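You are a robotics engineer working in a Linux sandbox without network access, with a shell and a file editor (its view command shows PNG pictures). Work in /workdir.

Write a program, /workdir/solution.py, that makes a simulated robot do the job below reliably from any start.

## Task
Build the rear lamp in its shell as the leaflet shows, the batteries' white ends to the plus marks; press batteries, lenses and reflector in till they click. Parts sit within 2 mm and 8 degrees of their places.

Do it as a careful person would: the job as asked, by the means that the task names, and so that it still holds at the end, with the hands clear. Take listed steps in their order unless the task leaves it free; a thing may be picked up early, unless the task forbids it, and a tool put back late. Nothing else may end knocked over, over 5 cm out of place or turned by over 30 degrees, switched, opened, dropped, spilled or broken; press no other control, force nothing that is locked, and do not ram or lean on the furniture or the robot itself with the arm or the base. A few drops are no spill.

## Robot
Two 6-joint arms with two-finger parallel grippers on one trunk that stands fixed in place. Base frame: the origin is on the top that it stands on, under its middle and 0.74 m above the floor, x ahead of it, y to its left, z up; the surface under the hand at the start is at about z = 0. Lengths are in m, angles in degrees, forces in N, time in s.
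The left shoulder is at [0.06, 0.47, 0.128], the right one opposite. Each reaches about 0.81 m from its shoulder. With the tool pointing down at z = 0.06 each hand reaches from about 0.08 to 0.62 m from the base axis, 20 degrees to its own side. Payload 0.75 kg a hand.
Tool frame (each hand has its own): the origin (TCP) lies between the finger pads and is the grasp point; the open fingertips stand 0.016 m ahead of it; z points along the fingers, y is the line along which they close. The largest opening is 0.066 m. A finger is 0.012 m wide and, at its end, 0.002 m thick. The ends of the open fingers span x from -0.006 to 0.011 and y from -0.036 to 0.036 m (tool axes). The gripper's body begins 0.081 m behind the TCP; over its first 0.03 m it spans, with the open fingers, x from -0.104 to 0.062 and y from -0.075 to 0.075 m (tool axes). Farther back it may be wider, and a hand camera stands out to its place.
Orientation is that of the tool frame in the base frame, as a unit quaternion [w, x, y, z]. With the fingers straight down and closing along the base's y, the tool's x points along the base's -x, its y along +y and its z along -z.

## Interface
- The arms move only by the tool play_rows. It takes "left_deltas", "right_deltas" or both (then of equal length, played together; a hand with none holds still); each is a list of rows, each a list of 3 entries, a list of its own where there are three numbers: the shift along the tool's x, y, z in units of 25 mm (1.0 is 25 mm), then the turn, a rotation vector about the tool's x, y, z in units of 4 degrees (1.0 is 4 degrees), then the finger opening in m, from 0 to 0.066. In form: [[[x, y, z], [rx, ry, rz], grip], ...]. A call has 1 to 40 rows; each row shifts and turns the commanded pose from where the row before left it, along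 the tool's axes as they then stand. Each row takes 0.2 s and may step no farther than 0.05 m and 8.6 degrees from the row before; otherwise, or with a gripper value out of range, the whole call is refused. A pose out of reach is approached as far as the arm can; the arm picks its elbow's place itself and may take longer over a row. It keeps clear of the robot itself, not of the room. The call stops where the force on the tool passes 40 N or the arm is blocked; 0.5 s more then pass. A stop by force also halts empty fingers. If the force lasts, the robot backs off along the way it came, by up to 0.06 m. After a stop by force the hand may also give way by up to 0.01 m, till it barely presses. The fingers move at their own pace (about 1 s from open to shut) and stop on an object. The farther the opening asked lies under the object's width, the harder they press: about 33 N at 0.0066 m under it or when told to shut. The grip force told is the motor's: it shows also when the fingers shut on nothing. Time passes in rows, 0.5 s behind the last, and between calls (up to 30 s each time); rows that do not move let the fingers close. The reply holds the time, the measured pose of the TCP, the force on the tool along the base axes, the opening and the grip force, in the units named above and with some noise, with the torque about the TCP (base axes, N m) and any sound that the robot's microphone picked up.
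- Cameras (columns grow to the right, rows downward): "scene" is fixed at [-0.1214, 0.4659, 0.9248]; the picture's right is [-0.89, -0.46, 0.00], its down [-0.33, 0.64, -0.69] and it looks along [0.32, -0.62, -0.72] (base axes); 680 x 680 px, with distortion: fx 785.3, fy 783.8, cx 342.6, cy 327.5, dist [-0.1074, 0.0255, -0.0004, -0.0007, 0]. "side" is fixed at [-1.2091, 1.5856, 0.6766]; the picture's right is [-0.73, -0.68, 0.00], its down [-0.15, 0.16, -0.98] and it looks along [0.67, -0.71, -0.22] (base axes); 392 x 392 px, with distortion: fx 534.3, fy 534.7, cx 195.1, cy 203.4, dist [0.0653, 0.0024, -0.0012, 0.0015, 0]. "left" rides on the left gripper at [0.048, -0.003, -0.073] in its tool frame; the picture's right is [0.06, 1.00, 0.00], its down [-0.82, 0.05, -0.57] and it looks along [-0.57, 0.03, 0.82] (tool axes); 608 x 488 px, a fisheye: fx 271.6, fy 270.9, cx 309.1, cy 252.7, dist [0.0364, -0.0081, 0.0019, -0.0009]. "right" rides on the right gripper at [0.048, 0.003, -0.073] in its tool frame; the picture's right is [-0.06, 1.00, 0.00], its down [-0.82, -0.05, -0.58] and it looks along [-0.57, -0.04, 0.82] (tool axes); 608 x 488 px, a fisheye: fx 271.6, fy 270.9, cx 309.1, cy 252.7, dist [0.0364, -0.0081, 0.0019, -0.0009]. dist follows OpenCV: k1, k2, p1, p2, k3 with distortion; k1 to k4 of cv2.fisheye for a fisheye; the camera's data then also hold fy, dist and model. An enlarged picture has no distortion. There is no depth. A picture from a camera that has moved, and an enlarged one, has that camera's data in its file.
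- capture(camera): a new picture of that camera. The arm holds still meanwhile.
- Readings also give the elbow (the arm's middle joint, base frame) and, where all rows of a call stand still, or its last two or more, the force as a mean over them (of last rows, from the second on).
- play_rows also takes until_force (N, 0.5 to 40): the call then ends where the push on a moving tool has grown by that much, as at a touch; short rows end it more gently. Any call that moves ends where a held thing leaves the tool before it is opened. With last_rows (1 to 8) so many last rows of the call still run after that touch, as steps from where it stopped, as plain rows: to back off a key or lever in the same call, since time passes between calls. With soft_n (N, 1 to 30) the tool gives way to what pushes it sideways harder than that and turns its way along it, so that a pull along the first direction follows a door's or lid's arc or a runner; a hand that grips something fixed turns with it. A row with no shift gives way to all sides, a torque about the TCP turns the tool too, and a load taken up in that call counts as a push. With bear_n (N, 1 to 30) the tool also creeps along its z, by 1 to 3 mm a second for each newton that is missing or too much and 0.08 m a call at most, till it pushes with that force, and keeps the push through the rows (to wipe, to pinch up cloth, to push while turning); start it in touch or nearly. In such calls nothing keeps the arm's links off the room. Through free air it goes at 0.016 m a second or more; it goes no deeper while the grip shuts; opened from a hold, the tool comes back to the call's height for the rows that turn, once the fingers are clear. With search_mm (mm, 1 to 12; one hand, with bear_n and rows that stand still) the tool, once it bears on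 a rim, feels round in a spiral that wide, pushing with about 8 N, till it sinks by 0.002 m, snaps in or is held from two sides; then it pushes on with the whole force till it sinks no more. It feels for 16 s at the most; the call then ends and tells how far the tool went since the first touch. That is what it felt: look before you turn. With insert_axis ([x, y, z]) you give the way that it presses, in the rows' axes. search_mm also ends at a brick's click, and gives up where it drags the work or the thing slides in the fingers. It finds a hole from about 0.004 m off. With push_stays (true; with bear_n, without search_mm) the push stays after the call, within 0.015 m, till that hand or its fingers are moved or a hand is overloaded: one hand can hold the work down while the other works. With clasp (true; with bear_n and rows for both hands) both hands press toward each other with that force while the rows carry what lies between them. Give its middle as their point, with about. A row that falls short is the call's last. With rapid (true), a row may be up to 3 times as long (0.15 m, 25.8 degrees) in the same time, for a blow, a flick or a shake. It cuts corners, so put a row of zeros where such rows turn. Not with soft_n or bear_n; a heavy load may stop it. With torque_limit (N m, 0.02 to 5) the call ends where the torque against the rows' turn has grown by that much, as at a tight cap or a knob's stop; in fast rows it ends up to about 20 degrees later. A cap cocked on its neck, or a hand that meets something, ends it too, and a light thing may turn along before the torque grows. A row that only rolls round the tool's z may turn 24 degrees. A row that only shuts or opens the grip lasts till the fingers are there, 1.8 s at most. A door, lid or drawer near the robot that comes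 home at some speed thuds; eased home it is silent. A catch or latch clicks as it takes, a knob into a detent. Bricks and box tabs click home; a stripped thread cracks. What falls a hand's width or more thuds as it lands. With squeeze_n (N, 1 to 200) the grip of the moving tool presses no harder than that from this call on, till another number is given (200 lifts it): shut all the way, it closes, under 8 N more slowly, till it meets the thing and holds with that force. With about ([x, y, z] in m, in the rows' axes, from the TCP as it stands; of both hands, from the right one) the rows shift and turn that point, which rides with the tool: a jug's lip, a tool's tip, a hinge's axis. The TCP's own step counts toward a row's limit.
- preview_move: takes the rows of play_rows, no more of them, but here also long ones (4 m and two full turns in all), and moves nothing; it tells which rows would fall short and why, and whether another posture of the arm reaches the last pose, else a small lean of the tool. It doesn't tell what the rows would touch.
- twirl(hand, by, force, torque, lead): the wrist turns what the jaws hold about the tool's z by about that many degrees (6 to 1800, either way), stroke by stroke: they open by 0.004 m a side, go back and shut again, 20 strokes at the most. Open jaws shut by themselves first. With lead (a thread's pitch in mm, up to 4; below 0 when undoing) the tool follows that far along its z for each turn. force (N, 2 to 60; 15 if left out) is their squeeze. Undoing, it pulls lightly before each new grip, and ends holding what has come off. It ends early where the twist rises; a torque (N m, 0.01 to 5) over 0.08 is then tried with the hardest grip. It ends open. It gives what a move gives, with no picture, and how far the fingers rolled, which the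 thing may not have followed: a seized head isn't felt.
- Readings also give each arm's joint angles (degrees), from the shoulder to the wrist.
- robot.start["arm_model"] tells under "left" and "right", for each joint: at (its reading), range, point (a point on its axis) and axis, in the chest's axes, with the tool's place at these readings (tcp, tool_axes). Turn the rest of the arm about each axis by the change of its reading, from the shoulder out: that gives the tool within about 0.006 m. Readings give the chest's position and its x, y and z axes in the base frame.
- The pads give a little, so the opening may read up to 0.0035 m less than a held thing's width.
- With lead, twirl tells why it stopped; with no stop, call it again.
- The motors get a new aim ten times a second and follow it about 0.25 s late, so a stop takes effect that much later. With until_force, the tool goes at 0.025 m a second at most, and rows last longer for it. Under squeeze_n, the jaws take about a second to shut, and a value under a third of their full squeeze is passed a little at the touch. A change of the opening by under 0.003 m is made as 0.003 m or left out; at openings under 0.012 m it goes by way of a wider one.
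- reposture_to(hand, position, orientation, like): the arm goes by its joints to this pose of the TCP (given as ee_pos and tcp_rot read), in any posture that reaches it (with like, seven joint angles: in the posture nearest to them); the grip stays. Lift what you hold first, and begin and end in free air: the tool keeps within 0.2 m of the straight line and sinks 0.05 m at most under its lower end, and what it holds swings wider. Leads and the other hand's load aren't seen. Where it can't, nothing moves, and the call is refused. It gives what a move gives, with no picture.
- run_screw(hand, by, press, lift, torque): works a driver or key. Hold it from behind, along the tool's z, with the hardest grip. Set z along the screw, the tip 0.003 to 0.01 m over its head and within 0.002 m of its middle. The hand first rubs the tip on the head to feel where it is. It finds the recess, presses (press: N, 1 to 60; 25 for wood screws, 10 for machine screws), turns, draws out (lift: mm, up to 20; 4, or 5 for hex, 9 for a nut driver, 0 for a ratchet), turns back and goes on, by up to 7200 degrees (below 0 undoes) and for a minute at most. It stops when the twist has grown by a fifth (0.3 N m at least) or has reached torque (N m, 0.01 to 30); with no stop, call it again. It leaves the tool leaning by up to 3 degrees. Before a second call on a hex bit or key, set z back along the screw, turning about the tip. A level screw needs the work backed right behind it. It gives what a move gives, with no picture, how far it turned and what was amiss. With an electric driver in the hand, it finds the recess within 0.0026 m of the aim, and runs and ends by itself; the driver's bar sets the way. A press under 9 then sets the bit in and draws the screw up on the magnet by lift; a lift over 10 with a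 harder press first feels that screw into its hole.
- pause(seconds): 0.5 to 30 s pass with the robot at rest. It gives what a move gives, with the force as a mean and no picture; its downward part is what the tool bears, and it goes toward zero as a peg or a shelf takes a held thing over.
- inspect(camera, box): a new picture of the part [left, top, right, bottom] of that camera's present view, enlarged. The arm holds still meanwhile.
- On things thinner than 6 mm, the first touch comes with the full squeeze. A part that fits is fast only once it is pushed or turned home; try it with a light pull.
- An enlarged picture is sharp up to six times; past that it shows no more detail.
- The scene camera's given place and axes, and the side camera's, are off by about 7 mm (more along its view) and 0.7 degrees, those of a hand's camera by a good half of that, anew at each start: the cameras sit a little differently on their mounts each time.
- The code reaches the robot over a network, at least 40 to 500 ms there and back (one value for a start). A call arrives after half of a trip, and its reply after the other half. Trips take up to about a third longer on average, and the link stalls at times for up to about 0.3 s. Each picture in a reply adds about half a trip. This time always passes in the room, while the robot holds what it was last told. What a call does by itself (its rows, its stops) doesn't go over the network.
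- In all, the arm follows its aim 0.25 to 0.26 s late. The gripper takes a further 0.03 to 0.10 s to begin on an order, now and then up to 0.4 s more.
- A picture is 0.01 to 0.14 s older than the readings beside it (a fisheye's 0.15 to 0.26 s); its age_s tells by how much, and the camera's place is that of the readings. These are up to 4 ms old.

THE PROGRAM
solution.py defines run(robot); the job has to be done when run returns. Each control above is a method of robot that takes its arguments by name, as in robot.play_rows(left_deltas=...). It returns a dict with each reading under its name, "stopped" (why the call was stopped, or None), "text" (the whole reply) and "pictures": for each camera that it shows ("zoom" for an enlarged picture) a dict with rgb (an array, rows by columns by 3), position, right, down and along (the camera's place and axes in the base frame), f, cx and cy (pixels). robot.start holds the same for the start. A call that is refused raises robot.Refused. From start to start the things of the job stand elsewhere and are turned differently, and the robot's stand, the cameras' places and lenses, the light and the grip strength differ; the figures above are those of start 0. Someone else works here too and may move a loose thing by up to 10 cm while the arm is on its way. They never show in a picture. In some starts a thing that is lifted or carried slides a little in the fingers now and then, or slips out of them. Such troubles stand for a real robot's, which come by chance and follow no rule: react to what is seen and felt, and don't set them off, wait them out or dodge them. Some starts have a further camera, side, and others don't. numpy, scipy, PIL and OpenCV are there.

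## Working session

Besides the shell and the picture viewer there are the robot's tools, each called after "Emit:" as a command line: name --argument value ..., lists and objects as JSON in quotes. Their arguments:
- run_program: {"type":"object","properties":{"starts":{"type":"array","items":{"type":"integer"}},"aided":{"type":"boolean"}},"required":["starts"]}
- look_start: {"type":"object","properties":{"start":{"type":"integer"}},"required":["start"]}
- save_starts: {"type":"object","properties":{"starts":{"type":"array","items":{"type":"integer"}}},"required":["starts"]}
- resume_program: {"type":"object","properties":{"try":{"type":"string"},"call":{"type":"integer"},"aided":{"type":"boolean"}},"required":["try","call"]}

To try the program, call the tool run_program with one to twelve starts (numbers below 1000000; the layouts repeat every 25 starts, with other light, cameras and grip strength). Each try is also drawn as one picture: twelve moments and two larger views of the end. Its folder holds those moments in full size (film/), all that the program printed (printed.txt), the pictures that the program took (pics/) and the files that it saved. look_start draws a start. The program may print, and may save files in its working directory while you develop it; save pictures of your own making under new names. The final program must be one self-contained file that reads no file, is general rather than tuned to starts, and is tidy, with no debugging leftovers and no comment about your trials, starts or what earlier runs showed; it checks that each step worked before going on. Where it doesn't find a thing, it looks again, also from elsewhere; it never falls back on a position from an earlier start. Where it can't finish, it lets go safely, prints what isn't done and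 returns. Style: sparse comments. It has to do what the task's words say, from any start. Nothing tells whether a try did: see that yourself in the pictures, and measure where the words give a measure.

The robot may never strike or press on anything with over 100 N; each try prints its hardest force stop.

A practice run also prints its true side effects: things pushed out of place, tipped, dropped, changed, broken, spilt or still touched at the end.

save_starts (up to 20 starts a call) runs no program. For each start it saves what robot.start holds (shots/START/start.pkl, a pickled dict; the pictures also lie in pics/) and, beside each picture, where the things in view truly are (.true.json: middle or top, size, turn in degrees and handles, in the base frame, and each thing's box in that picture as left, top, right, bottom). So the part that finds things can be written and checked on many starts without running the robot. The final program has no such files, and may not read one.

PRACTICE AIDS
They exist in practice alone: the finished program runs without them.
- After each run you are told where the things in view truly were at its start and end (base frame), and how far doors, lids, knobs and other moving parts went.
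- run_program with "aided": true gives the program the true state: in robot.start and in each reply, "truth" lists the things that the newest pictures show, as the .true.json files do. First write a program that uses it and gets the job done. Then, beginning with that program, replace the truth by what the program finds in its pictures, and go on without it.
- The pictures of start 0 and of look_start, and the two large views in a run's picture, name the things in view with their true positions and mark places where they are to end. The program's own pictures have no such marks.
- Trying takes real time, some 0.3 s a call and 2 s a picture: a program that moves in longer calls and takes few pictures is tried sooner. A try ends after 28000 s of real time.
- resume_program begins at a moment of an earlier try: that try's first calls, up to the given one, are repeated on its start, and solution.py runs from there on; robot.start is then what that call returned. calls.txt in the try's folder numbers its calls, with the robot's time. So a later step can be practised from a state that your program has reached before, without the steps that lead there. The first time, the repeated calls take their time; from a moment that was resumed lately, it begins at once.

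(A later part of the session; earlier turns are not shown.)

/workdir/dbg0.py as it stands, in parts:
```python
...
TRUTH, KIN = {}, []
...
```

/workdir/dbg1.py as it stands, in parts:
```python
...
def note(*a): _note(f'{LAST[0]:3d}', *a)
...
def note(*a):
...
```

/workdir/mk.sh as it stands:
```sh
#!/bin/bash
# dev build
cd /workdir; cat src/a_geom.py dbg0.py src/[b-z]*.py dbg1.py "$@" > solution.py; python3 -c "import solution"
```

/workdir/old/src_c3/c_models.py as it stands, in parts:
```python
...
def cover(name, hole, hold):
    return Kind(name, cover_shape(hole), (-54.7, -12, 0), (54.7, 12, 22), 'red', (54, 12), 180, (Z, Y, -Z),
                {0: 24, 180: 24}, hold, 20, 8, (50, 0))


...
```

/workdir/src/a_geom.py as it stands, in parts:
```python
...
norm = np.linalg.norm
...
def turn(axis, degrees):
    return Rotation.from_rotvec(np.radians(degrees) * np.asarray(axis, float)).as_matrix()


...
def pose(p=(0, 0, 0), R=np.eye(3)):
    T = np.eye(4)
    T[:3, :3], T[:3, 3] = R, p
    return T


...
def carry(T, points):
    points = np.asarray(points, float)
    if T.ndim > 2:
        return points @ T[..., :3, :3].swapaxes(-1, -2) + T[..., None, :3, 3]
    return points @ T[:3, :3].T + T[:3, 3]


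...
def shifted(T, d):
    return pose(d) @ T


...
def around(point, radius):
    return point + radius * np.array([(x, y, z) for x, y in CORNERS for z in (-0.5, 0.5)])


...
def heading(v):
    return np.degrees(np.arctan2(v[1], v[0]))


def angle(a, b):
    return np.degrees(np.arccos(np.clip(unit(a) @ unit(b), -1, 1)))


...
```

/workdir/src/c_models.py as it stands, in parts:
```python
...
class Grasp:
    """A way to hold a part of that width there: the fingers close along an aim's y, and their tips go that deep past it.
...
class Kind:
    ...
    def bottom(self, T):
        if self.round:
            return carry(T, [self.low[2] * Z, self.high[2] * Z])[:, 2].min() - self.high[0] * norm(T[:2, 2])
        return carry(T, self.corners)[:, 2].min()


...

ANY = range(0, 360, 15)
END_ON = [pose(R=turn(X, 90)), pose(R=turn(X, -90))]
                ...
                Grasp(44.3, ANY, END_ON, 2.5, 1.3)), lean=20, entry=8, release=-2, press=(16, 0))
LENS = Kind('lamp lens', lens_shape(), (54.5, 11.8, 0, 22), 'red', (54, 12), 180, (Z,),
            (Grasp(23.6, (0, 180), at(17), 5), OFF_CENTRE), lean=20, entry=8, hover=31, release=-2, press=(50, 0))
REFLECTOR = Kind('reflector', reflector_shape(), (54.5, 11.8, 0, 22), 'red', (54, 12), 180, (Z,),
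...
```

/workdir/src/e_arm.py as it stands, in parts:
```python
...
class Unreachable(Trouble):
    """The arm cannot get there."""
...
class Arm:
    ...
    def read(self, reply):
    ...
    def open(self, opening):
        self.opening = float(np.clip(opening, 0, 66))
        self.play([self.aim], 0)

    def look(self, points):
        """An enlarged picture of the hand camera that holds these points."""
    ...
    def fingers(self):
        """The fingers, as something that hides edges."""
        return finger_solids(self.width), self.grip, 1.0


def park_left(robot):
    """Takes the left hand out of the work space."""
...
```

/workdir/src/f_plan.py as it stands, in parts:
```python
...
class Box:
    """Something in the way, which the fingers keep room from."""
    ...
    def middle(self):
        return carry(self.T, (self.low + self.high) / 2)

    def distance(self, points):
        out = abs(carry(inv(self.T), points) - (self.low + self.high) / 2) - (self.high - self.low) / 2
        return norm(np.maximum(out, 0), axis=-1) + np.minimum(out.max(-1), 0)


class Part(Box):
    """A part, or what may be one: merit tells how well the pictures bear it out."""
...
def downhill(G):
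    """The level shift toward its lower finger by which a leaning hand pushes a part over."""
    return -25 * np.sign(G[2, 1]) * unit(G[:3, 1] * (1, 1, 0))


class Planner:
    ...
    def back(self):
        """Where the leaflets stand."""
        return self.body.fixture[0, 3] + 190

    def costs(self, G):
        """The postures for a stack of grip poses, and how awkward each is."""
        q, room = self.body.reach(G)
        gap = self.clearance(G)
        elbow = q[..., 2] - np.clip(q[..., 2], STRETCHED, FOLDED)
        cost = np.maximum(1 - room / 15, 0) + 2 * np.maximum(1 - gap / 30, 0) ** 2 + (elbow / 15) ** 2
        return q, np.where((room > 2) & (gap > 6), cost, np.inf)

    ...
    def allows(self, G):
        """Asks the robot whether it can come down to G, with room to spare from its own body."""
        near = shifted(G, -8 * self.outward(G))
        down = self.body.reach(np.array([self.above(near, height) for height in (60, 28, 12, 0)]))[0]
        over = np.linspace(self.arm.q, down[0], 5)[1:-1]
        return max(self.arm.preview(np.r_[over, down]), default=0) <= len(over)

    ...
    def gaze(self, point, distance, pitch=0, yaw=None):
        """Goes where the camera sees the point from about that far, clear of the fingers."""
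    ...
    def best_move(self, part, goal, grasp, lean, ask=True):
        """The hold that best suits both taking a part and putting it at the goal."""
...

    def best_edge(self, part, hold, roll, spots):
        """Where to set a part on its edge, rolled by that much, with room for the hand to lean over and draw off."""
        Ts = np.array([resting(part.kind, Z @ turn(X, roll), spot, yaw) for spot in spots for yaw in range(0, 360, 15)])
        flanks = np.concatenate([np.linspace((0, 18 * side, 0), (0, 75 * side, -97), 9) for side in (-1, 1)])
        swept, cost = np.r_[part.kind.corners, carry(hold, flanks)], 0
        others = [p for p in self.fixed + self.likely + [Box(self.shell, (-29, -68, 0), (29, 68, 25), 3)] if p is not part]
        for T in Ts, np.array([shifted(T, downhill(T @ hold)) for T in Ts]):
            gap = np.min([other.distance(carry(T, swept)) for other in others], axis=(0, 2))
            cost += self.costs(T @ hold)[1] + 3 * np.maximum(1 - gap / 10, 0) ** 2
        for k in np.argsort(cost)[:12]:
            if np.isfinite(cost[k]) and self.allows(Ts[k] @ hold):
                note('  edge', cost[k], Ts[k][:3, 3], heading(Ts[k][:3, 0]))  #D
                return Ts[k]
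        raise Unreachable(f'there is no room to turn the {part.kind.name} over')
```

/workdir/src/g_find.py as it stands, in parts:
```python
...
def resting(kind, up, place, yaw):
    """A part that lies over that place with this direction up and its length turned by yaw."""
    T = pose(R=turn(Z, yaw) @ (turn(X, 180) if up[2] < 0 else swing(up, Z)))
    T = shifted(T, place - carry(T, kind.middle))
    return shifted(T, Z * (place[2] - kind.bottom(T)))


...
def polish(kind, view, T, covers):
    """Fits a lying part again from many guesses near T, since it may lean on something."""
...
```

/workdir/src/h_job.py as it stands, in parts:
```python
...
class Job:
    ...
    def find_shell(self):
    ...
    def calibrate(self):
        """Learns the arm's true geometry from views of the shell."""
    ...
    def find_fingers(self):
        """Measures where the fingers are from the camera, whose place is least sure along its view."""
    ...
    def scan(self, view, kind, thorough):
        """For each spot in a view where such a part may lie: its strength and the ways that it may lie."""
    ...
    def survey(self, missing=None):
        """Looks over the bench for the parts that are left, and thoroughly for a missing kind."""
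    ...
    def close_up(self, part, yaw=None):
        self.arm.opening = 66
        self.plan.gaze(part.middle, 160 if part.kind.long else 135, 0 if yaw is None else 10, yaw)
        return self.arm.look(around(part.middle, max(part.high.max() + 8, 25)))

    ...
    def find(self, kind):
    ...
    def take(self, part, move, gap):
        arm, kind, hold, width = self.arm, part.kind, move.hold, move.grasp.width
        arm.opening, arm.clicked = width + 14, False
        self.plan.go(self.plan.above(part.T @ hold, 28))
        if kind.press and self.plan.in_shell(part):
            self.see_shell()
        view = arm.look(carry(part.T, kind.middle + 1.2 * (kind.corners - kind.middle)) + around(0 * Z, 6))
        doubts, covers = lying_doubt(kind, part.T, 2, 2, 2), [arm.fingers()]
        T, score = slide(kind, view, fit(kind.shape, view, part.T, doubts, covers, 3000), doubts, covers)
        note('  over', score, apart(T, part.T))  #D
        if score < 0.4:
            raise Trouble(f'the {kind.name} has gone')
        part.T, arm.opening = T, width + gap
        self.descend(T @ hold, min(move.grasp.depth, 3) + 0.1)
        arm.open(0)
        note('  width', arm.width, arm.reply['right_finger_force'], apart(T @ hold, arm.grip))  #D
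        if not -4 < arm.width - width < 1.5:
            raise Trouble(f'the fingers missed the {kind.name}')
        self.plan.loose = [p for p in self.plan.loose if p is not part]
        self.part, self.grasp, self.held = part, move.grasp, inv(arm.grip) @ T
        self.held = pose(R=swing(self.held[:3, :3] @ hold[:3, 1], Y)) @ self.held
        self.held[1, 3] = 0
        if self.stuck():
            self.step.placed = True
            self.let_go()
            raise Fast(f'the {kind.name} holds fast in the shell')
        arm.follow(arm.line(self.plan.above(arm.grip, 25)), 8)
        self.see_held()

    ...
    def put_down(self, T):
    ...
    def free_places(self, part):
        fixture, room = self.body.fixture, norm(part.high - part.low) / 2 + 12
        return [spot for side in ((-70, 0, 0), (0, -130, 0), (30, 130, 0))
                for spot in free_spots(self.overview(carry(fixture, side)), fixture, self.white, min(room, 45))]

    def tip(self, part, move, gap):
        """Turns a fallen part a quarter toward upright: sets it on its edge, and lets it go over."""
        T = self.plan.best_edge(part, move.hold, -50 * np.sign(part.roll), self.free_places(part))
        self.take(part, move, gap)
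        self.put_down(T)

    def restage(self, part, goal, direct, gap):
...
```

View /workdir/v/a.png

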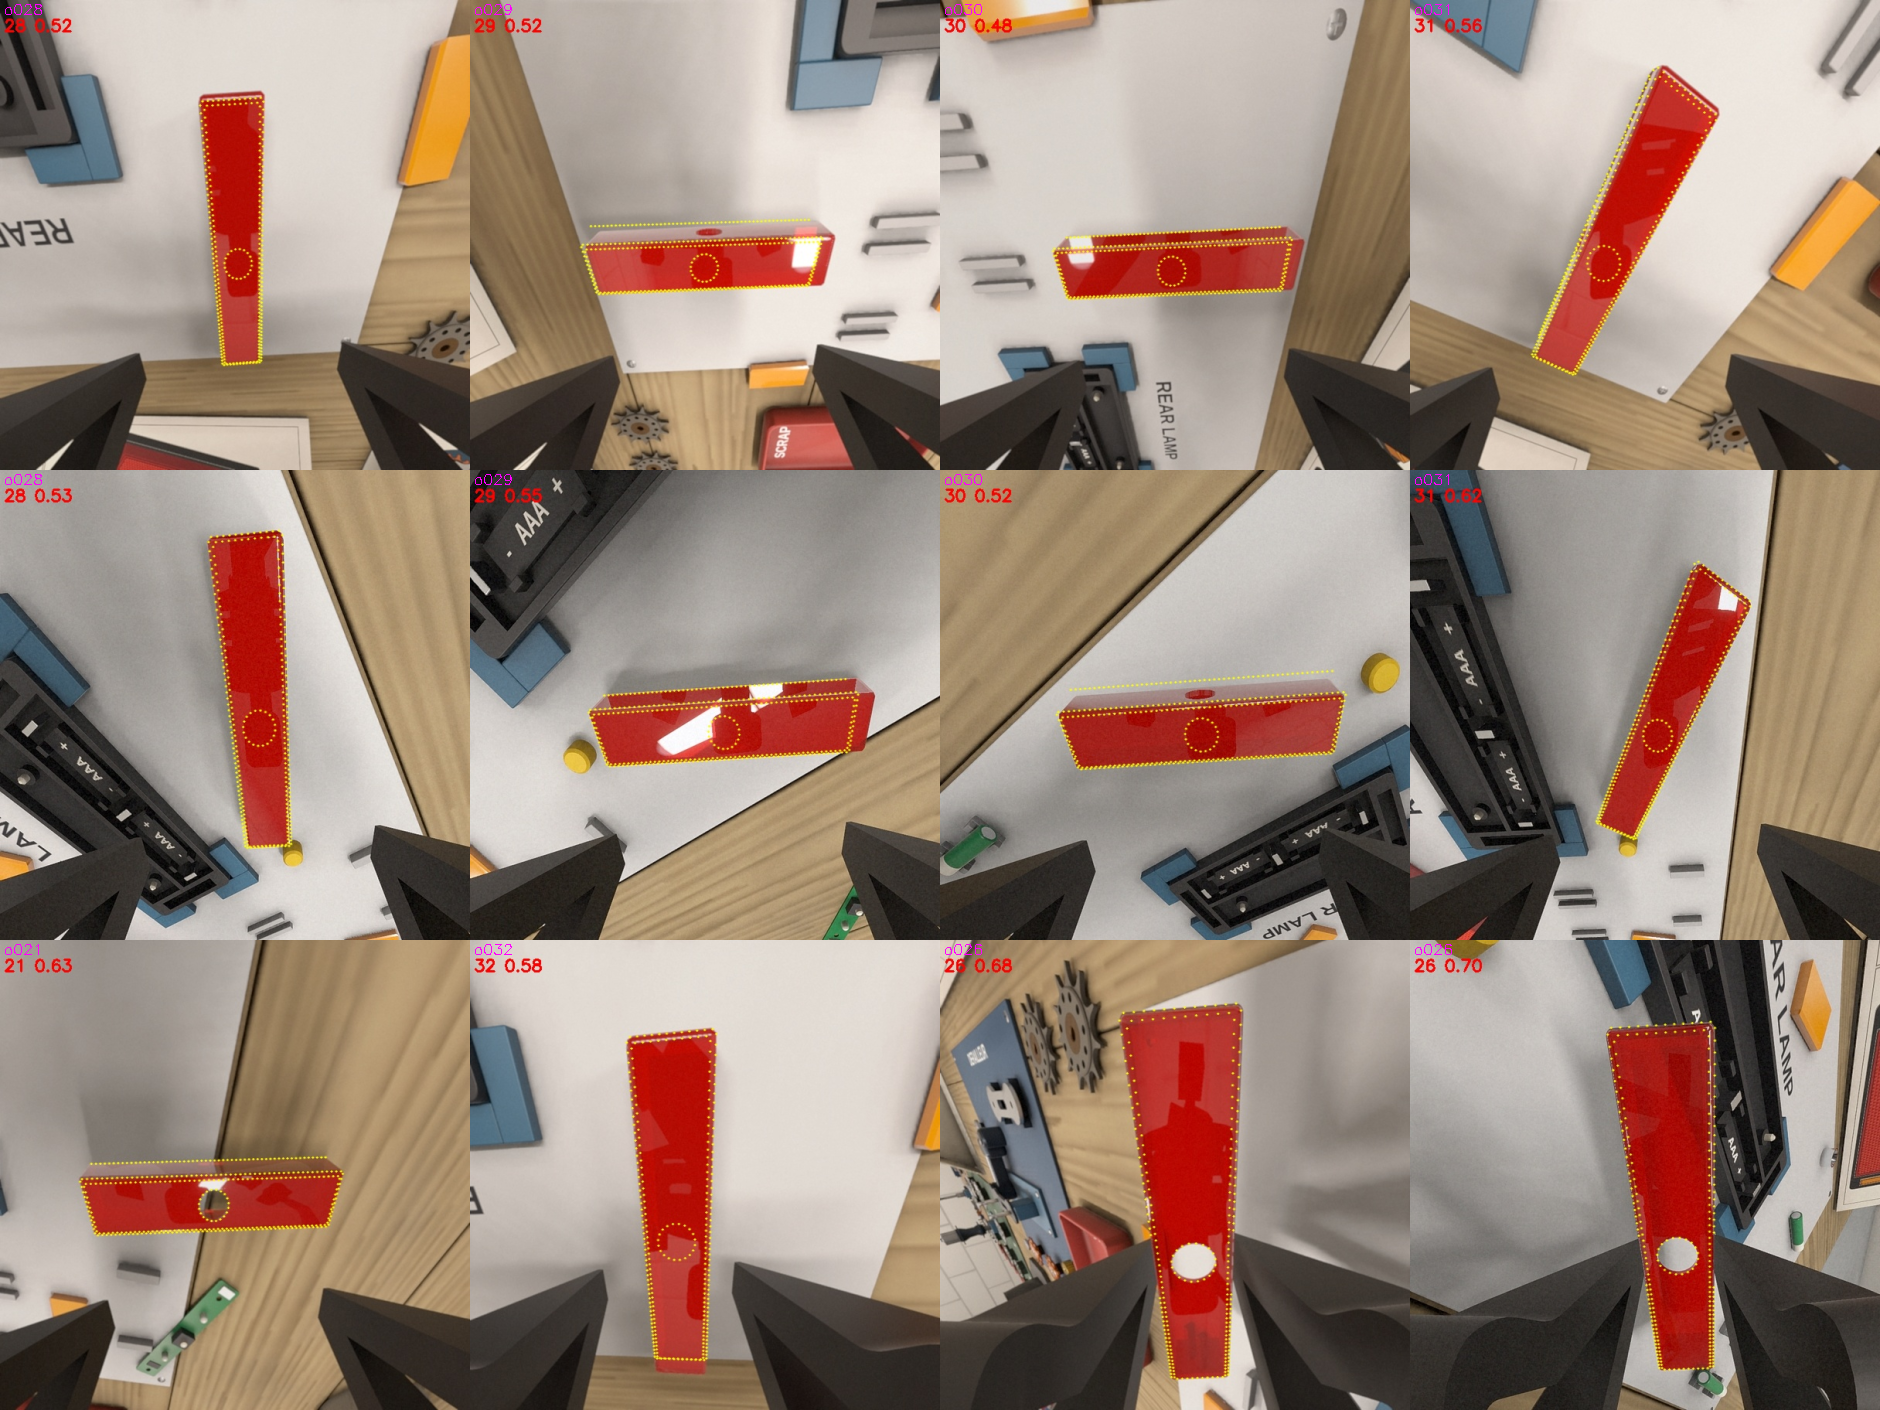

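```bash
cd /workdir; python3 - <<'E'
def sub(p,a,b):
    s=open(p).read(); assert s.count(a)==1,(p,a,s.count(a)); open(p,'w').write(s.replace(a,b))
sub('src/c_models.py',"""'red', (54, 12), 180, (Z,),
            (Grasp""","""'red', (54, 12), 180, (Z, Y, -Z),
            (Grasp""")
sub('src/c_models.py',"""'red', (54, 12), 180, (Z,),
                 (Grasp""","""'red', (54, 12), 180, (Z, Y, -Z),
                 (Grasp""")
sub('src/c_models.py',"""ANY = range""",'''def fallen_grasp(roll):
    """A shallow hold from above, of a lens or reflector that lies rolled onto its side or back."""
    aims = [pose(11 * Z, turn(X, -roll)) @ pose((x, 0, 8), turn(Z, spin)) for spin in (0, 180) for x in (0, -20, 20, -40, 40)]
    return Grasp(22 if roll % 180 else 23.6, (0,), aims, 3, (0, 0.7, 0.7, 1.2, 1.2) * 2)


ANY = range''')
sub('src/g_find.py',"turn(X, 180) if up[2] < 0 else","turn(X, 180) if up[2] == -1 else")
s=open('src/f_plan.py').read(); s=s[:s.index('    def best_edge')]+'''    def best_edge(self, part, hold, roll, spots):
        """Where to set a fallen part on its edge, with room for the hand to lean over and draw off; else where to lay it."""
        rolls, places, yaws = zip(*product((roll - 50 * np.sign(roll), roll), spots, range(0, 360, 15)))
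        Ts = np.array([resting(part.kind, (Z @ turn(X, r)).round(9), p, yaw) for r, p, yaw in zip(rolls, places, yaws)])
        flanks = np.concatenate([np.linspace((0, 18 * side, 0), (0, 75 * side, -97), 9) for side in (-1, 1)])
        swept, cost = np.r_[part.kind.corners, carry(hold, flanks)], 10.0 * np.equal(rolls, roll)
        others = [p for p in self.fixed + self.likely + [Box(self.shell, (-29, -68, 0), (29, 68, 25), 3)] if p is not part]
        for T in Ts, np.array([shifted(T, downhill(T @ hold)) for T in Ts]):
            gap = np.min([other.distance(carry(T, swept)) for other in others], axis=(0, 2))
            cost += self.costs(T @ hold)[1] + 3 * np.maximum(1 - gap / 10, 0) ** 2
        for k in np.argsort(cost)[:12]:
            if np.isfinite(cost[k]) and self.allows(Ts[k] @ hold):
                note('  edge', cost[k], Ts[k][:3, 3], heading(Ts[k][:3, 0]))  #D
                return Ts[k]
        raise Unreachable(f'there is no room to turn the {part.kind.name} over')
'''
open('src/f_plan.py','w').write(s)
sub('src/h_job.py','''    def tip(self, part, move, gap):
        """Turns a fallen part a quarter toward upright: sets it on its edge, and lets it go over."""
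        T = self.plan.best_edge(part, move.hold, -50 * np.sign(part.roll), self.free_places(part))
        self.take(part, move, gap)
        self.put_down(T)
''','''    def tip(self, part, roll):
        """Turns a fallen part a quarter toward upright: sets it on its edge, and pushes it over."""
        move = self.plan.best_move(part, part.T, fallen_grasp(roll), 52)
        if np.isinf(move.cost):
            raise Unreachable(f'the {part.kind.name} is out of reach')
        places = self.free_places(part) + [np.r_[part.middle[:2], part.kind.bottom(part.T)]]
        T = self.plan.best_edge(part, move.hold, roll, places)
        self.take(part, move, 7)
        self.put_down(T)
''')
sub('src/h_job.py',"self.held[1, 3] = 0\n","self.held[1, 3] -= carry(self.held, kind.middle)[1]\n")
E
cat > x13.py <<'E'


import pickle
_fitness = fitness
def roll_of(T): return 90 * round(np.degrees(np.arctan2(T[2, 1], T[2, 2])) / 90)
def build(self):
    global fitness
    park_left(self.robot); self.find_shell(); self.calibrate(); self.find_fingers(); self.survey()
    for step in self.steps[6:8]:
        self.step, kind = step, step.kind
        fitness = _fitness
        rests, kind.rests = kind.rests, kind.rests[:1]
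        part = self.find(kind)
        kind.rests = rests
        fitness = lambda *a: 1.0
        for n in range(5):
            data = []
            for more, pitch in (0, 0), (90, 30), (-90, 30), (45, 20), (-120, 10):
                self.arm.opening = 66
                self.plan.gaze(part.middle, 160, pitch, heading(part.T[:3, 0]) + more)
                view = self.arm.look(around(part.middle, max(part.high.max() + 8, 25)))
                T, score = polish(kind, view, part.T, [self.arm.fingers()])
                th = [t for t in TRUTH['now'] if t['name'] == kind.name]
                note('DATA', kind.name, n, more, roll_of(T), score, th and (th[0]['tilt'], th[0]['centre']))
                data.append(dict(rgb=view.rgb, f=view.f, cx=view.centre[0], cy=view.centre[1], camera=view.camera, grip=self.arm.grip, T=T, kind=kind.name, tilt=th and th[0]['tilt'], n=n, more=more, score=score, white=self.white, fixture=self.body.fixture))
            pickle.dump(data, open(f'data_{kind.name[:4]}{n}.pkl', 'wb'))
            if n == 4: break
            roll = roll_of(part.T)
            if n == 0:
                move = self.plan.best_move(part, part.T, fallen_grasp(0), 52)
                places = self.free_places(part) + [np.r_[part.middle[:2], part.kind.bottom(part.T)]]
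                T = self.plan.best_edge(part, move.hold, 0.001, places)
                self.take(part, move, 7); self.put_down(T)
            elif n == 1:
                move = self.plan.best_move(part, part.T, fallen_grasp(roll), 52)
                places = self.free_places(part) + [np.r_[part.middle[:2], part.kind.bottom(part.T)]]
                T = self.plan.best_edge(part, move.hold, roll + 100 * np.sign(roll), places)
                self.take(part, move, 7); self.put_down(T)
            else:
                self.tip(part, roll)
            r = np.degrees(np.arctan2(part.T[2, 1], part.T[2, 2]))
            want = part.T @ pose(R=turn(X, 90 * round(r / 90) - r))
            view = self.close_up(part)
            ways = max((w for s, w in self.scan(view, kind, True)), key=lambda w: -norm(w[0].middle - part.middle))
            note('WAYS', r, [(roll_of(w.T), round(angle(w.T[:3, 2], want[:3, 2])), round(float(w.merit), 2)) for w in ways])
            way = min(ways, key=lambda w: angle(w.T[:3, 2], want[:3, 2]))
            self.plan.loose.remove(part)
            part = Part(kind, polish(kind, view, way.T, [self.arm.fingers()])[0])
            self.plan.loose.append(part)
Job.build = build
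E
./mk.sh x13.py
```

```text
(no output)
```

Emit:
run_program --starts '[1,2]' --aided true

```text
start 1: the program ran to its end; ended at 495 s after 192 calls; force stops 0; side effects: none; picture: runs/052_start1/film.png
truly, at the start (base frame, m): circuit board middle [0.19, -0.066, 0.01], turned -119.0 degrees; mirror cup middle [0.458, -0.4, 0.009], turned 3.0 degrees; mirror cup middle [0.389, -0.328, 0.009], turned 46.0 degrees; lamp button middle [0.367, -0.384, 0.01], turned 140.0 degrees; battery middle [0.334, -0.344, 0.009], turned -82.0 degrees; side lens middle [0.36, 0.001, 0.006], turned 90.0 degrees; battery middle [0.249, -0.269, 0.009], turned -81.0 degrees; side lens middle [0.264, -0.064, 0.007], turned 0.0 degrees; lamp lens middle [0.19, -0.161, 0.015], turned -168.0 degrees; reflector middle [0.301, -0.459, 0.013], turned 100.0 degrees; lamp shell middle [0.33, -0.21, 0.012], turned -90.0 degrees; new jockey wheel middle [0.238, 0.355, 0.015], turned -90.0 degrees; leaflet middle [0.614, -0.245, 0.133], turned -95.0 degrees; cage plate middle [0.44, 0.222, 0.014], turned -90.0 degrees; new jockey wheel middle [0.238, 0.27, 0.015], turned -90.0 degrees; leaflet middle [0.629, 0.25, 0.133], turned -90.0 degrees
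truly, at the end (base frame, m): circuit board middle [0.19, -0.066, 0.01], turned -119.0 degrees; mirror cup middle [0.458, -0.4, 0.009], turned 3.0 degrees; mirror cup middle [0.389, -0.328, 0.009], turned 46.0 degrees; lamp button middle [0.367, -0.384, 0.01], turned 140.0 degrees; battery middle [0.334, -0.344, 0.009], turned -82.0 degrees; side lens middle [0.36, 0.001, 0.006], turned 90.0 degrees; battery middle [0.249, -0.269, 0.009], turned -81.0 degrees; side lens middle [0.264, -0.064, 0.007], turned 0.0 degrees; lamp lens middle [0.404, -0.068, 0.015], turned 60.0 degrees; reflector middle [0.301, -0.459, 0.013], turned 100.0 degrees; lamp shell middle [0.33, -0.21, 0.012], turned -90.0 degrees; leaflet middle [0.614, -0.245, 0.133], turned -95.0 degrees; new jockey wheel middle [0.238, 0.355, 0.015], turned -90.0 degrees; scrap tray middle [0.295, 0.082, 0.011], turned -90.0 degrees; worn jockey wheel middle [0.47, 0.053, 0.003], turned -90.0 degrees; cage plate middle [0.44, 0.222, 0.014], turned -90.0 degrees
Stopped: the fingers missed the lamp lens. Not fitted: circuit board, mirror cup, mirror cup, button, battery, battery, lamp lens, reflector, side lens, side lens.

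start 2: the program ran to its end; ended at 701 s after 318 calls; force stops 0; side effects: none; picture: runs/052_start2/film.png
truly, at the start (base frame, m): circuit board middle [0.082, -0.211, 0.006], turned 137.0 degrees; mirror cup middle [0.443, -0.344, 0.009], turned -110.0 degrees; mirror cup middle [0.283, -0.39, 0.009], turned 85.0 degrees; lamp button middle [0.26, -0.136, 0.01], turned -77.0 degrees; battery middle [0.218, -0.355, 0.014], turned -90.0 degrees; side lens middle [0.254, -0.024, 0.007], turned -104.0 degrees; battery middle [0.373, -0.366, 0.009], turned -92.0 degrees; side lens middle [0.418, -0.226, 0.007], turned 38.0 degrees; lamp lens middle [0.128, -0.045, 0.011], turned 144.0 degrees; reflector middle [0.413, -0.091, 0.015], turned 117.0 degrees; new jockey wheel middle [0.238, 0.355, 0.015], turned -90.0 degrees; cage plate middle [0.44, 0.222, 0.014], turned -90.0 degrees; new jockey wheel middle [0.238, 0.27, 0.015], turned -90.0 degrees; leaflet middle [0.629, 0.25, 0.133], turned -90.0 degrees; thumb nut middle [0.277, 0.188, 0.013], turned -90.0 degrees; lamp shell middle [0.33, -0.21, 0.012], turned -90.0 degrees
truly, at the end (base frame, m): circuit board middle [0.082, -0.211, 0.006], turned 137.0 degrees; mirror cup middle [0.443, -0.344, 0.009], turned -110.0 degrees; mirror cup middle [0.283, -0.39, 0.009], turned 85.0 degrees; lamp button middle [0.26, -0.136, 0.01], turned -77.0 degrees; battery middle [0.218, -0.355, 0.014], turned -90.0 degrees; side lens middle [0.254, -0.024, 0.007], turned -104.0 degrees; battery middle [0.373, -0.366, 0.009], turned -92.0 degrees; side lens middle [0.418, -0.226, 0.007], turned 38.0 degrees; lamp lens middle [0.224, -0.214, 0.015], turned -164.0 degrees; reflector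 middle [0.395, -0.12, 0.016], turned 91.0 degrees; lamp shell middle [0.33, -0.21, 0.012], turned -90.0 degrees; new jockey wheel middle [0.238, 0.355, 0.015], turned -90.0 degrees; leaflet middle [0.603, -0.259, 0.133], turned -97.0 degrees; cage plate middle [0.44, 0.222, 0.014], turned -90.0 degrees; new jockey wheel middle [0.238, 0.27, 0.015], turned -90.0 degrees; scrap tray middle [0.295, 0.082, 0.011], turned -90.0 degrees
Stopped: something is in the way of the fingers. Not fitted: circuit board, mirror cup, mirror cup, button, battery, battery, lamp lens, reflector, side lens, side lens.
```

```bash
cd /workdir && wc -l src/*.py && cat x13.py && grep -v SLID runs/052_start1/log.txt | tail -40
```

```text
  133 src/a_geom.py
  196 src/b_fit.py
  235 src/c_models.py
   99 src/d_kin.py
  177 src/e_arm.py
  223 src/f_plan.py
  233 src/g_find.py
  531 src/h_job.py
 1827 total


import pickle
_fitness = fitness
def roll_of(T): return 90 * round(np.degrees(np.arctan2(T[2, 1], T[2, 2])) / 90)
def build(self):
    global fitness
    park_left(self.robot); self.find_shell(); self.calibrate(); self.find_fingers(); self.survey()
    for step in self.steps[6:8]:
        self.step, kind = step, step.kind
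        fitness = _fitness
        rests, kind.rests = kind.rests, kind.rests[:1]
        part = self.find(kind)
        kind.rests = rests
        fitness = lambda *a: 1.0
        for n in range(5):
            data = []
            for more, pitch in (0, 0), (90, 30), (-90, 30), (45, 20), (-120, 10):
                self.arm.opening = 66
                self.plan.gaze(part.middle, 160, pitch, heading(part.T[:3, 0]) + more)
                view = self.arm.look(around(part.middle, max(part.high.max() + 8, 25)))
                T, score = polish(kind, view, part.T, [self.arm.fingers()])
                th = [t for t in TRUTH['now'] if t['name'] == kind.name]
                note('DATA', kind.name, n, more, roll_of(T), score, th and (th[0]['tilt'], th[0]['centre']))
                data.append(dict(rgb=view.rgb, f=view.f, cx=view.centre[0], cy=view.centre[1], camera=view.camera, grip=self.arm.grip, T=T, kind=kind.name, tilt=th and th[0]['tilt'], n=n, more=more, score=score, white=self.white, fixture=self.body.fixture))
            pickle.dump(data, open(f'data_{kind.name[:4]}{n}.pkl', 'wb'))
            if n == 4: break
            roll = roll_of(part.T)
            if n == 0:
                move = self.plan.best_move(part, part.T, fallen_grasp(0), 52)
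                places = self.free_places(part) + [np.r_[part.middle[:2], part.kind.bottom(part.T)]]
                T = self.plan.best_edge(part, move.hold, 0.001, places)
                self.take(part, move, 7); self.put_down(T)
            elif n == 1:
                move = self.plan.best_move(part, part.T, fallen_grasp(roll), 52)
                places = self.free_places(part) + [np.r_[part.middle[:2], part.kind.bottom(part.T)]]
                T = self.plan.best_edge(part, move.hold, roll + 100 * np.sign(roll), places)
                self.take(part, move, 7); self.put_down(T)
            else:
                self.tip(part, roll)
            r = np.degrees(np.arctan2(part.T[2, 1], part.T[2, 2]))
            want = part.T @ pose(R=turn(X, 90 * round(r / 90) - r))
            view = self.close_up(part)
            ways = max((w for s, w in self.scan(view, kind, True)), key=lambda w: -norm(w[0].middle - part.middle))
            note('WAYS', r, [(roll_of(w.T), round(angle(w.T[:3, 2], want[:3, 2])), round(float(w.merit), 2)) for w in ways])
            way = min(ways, key=lambda w: angle(w.T[:3, 2], want[:3, 2]))
            self.plan.loose.remove(part)
            part = Part(kind, polish(kind, view, way.T, [self.arm.fingers()])[0])
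            self.plan.loose.append(part)
Job.build = build
 36     low -0.60 [ 0.69  0.19  0.27 -0.36 -0.19] [-1.9 -5.4  4.9]
 36     low -0.68 [ 0.73  0.52  0.31 -0.46 -0.21] [-0.8 -5.3  7.5]
 37 WAYS 140.24 [(90, 96, 0.78), (-180, 3, 0.76), (90, 85, 0.73), (0, 178, 0.68)]
 38 DATA lamp lens 2 0 -180 0.89 []
 39 DATA lamp lens 2 90 -180 0.85 []
 40 DATA lamp lens 2 -90 180 0.85 []
 41 DATA lamp lens 2 45 180 0.85 []
 42 DATA lamp lens 2 -120 -180 0.81 []
 42   preview [ 55.02   7.96 120.52   7.07  51.25  -5.26] every row is in reach
 42   preview [  67.48   43.32   75.01  -49.64   76.15 -150.85] every row is in reach
 42   edge 0.25 [395.83 -72.12  28.27] -120.00
 43   over 0.84 [ 1.26  0.81  2.45 -1.04 -2.26 -0.15]
 43   at [-0.16  0.02 -0.84 -0.07 -0.03  0.13] [0.9 0.4 2.5]
 43   at [-0.27  0.11  0.58 -0.08 -0.01 -0.16] [ 0.  -0.1  3.2]
 43   width 22.90 33.20 [-0.16  0.31  0.98 -0.09 -0.   -0.16]
 44   held 0.75 [ 0.45  0.11 -0.16  0.36 -0.2   0.12]
 44   held 0.75 [ 1.09  0.09 -0.4   0.41 -0.49  0.18]
 44   held 0.75 [ 1.09  0.09 -0.4   0.41 -0.49  0.18]
 45   held 0.62 [-0.11  0.02 -0.05  0.38  0.05 -0.02]
 45   held 0.73 [-0.66  0.22  1.64  0.42 -1.29  0.22]
 45   held 0.63 [ 1.17  0.24  1.04  0.42 -2.19  0.23]
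 45     low 10.99 [-0.18 -3.73  0.58  1.03 -0.14] [0.8 0.8 2.9]
 45     low 7.84 [ 0.6  -1.28  0.23  0.24 -0.29] [-2.7 -5.5  1.3]
 45     low 5.17 [ 0.27  0.65 -0.18 -0.04  0.02] [-2.4 -5.6  2. ]
 45     low 2.57 [ 0.34  0.87  0.17 -0.16  0.13] [0.4 0.7 3.5]
 45     low -0.90 [-0.46  0.45 -0.03 -0.18  0.03] [-0.1 -1.2  2.4]
 46 WAYS -129.83 [(180, 90, 0.82), (90, 179, 0.75), (0, 89, 0.63), (90, 2, 0.39)]
 47 DATA lamp lens 3 0 90 0.87 (180, [0.412, -0.072, 0.015])
 48 DATA lamp lens 3 90 90 0.51 (180, [0.412, -0.072, 0.015])
 49 DATA lamp lens 3 -90 90 0.76 (180, [0.412, -0.072, 0.015])
 50 DATA lamp lens 3 45 90 0.57 (180, [0.412, -0.072, 0.015])
 51 DATA lamp lens 3 -120 90 0.87 (180, [0.412, -0.072, 0.015])
 51   preview [ 46.85  39.21  66.23   4.33  72.8  -11.37] every row is in reach
 51   preview [ 32.45  26.7  105.7   74.23  41.28 159.91] every row is in reach
 51   edge 0.00 [409.22 -87.95  17.95] 180.00
 52   over 0.69 [-0.38  0.1  -2.41 -0.5   0.28  0.12]
 52   at [-0.09 -0.32 -0.23  0.11 -0.1  -0.12] [ 0.  -0.1  2.1]
 52   width 0.70 33.50 [-0.77  0.49  0.74  0.2  -0.15 -0.  ]
 52 END 491.80
 53   shell 0.81 [ 0.2  -0.15 -0.14 -0.02  0.05 -0.04]
```

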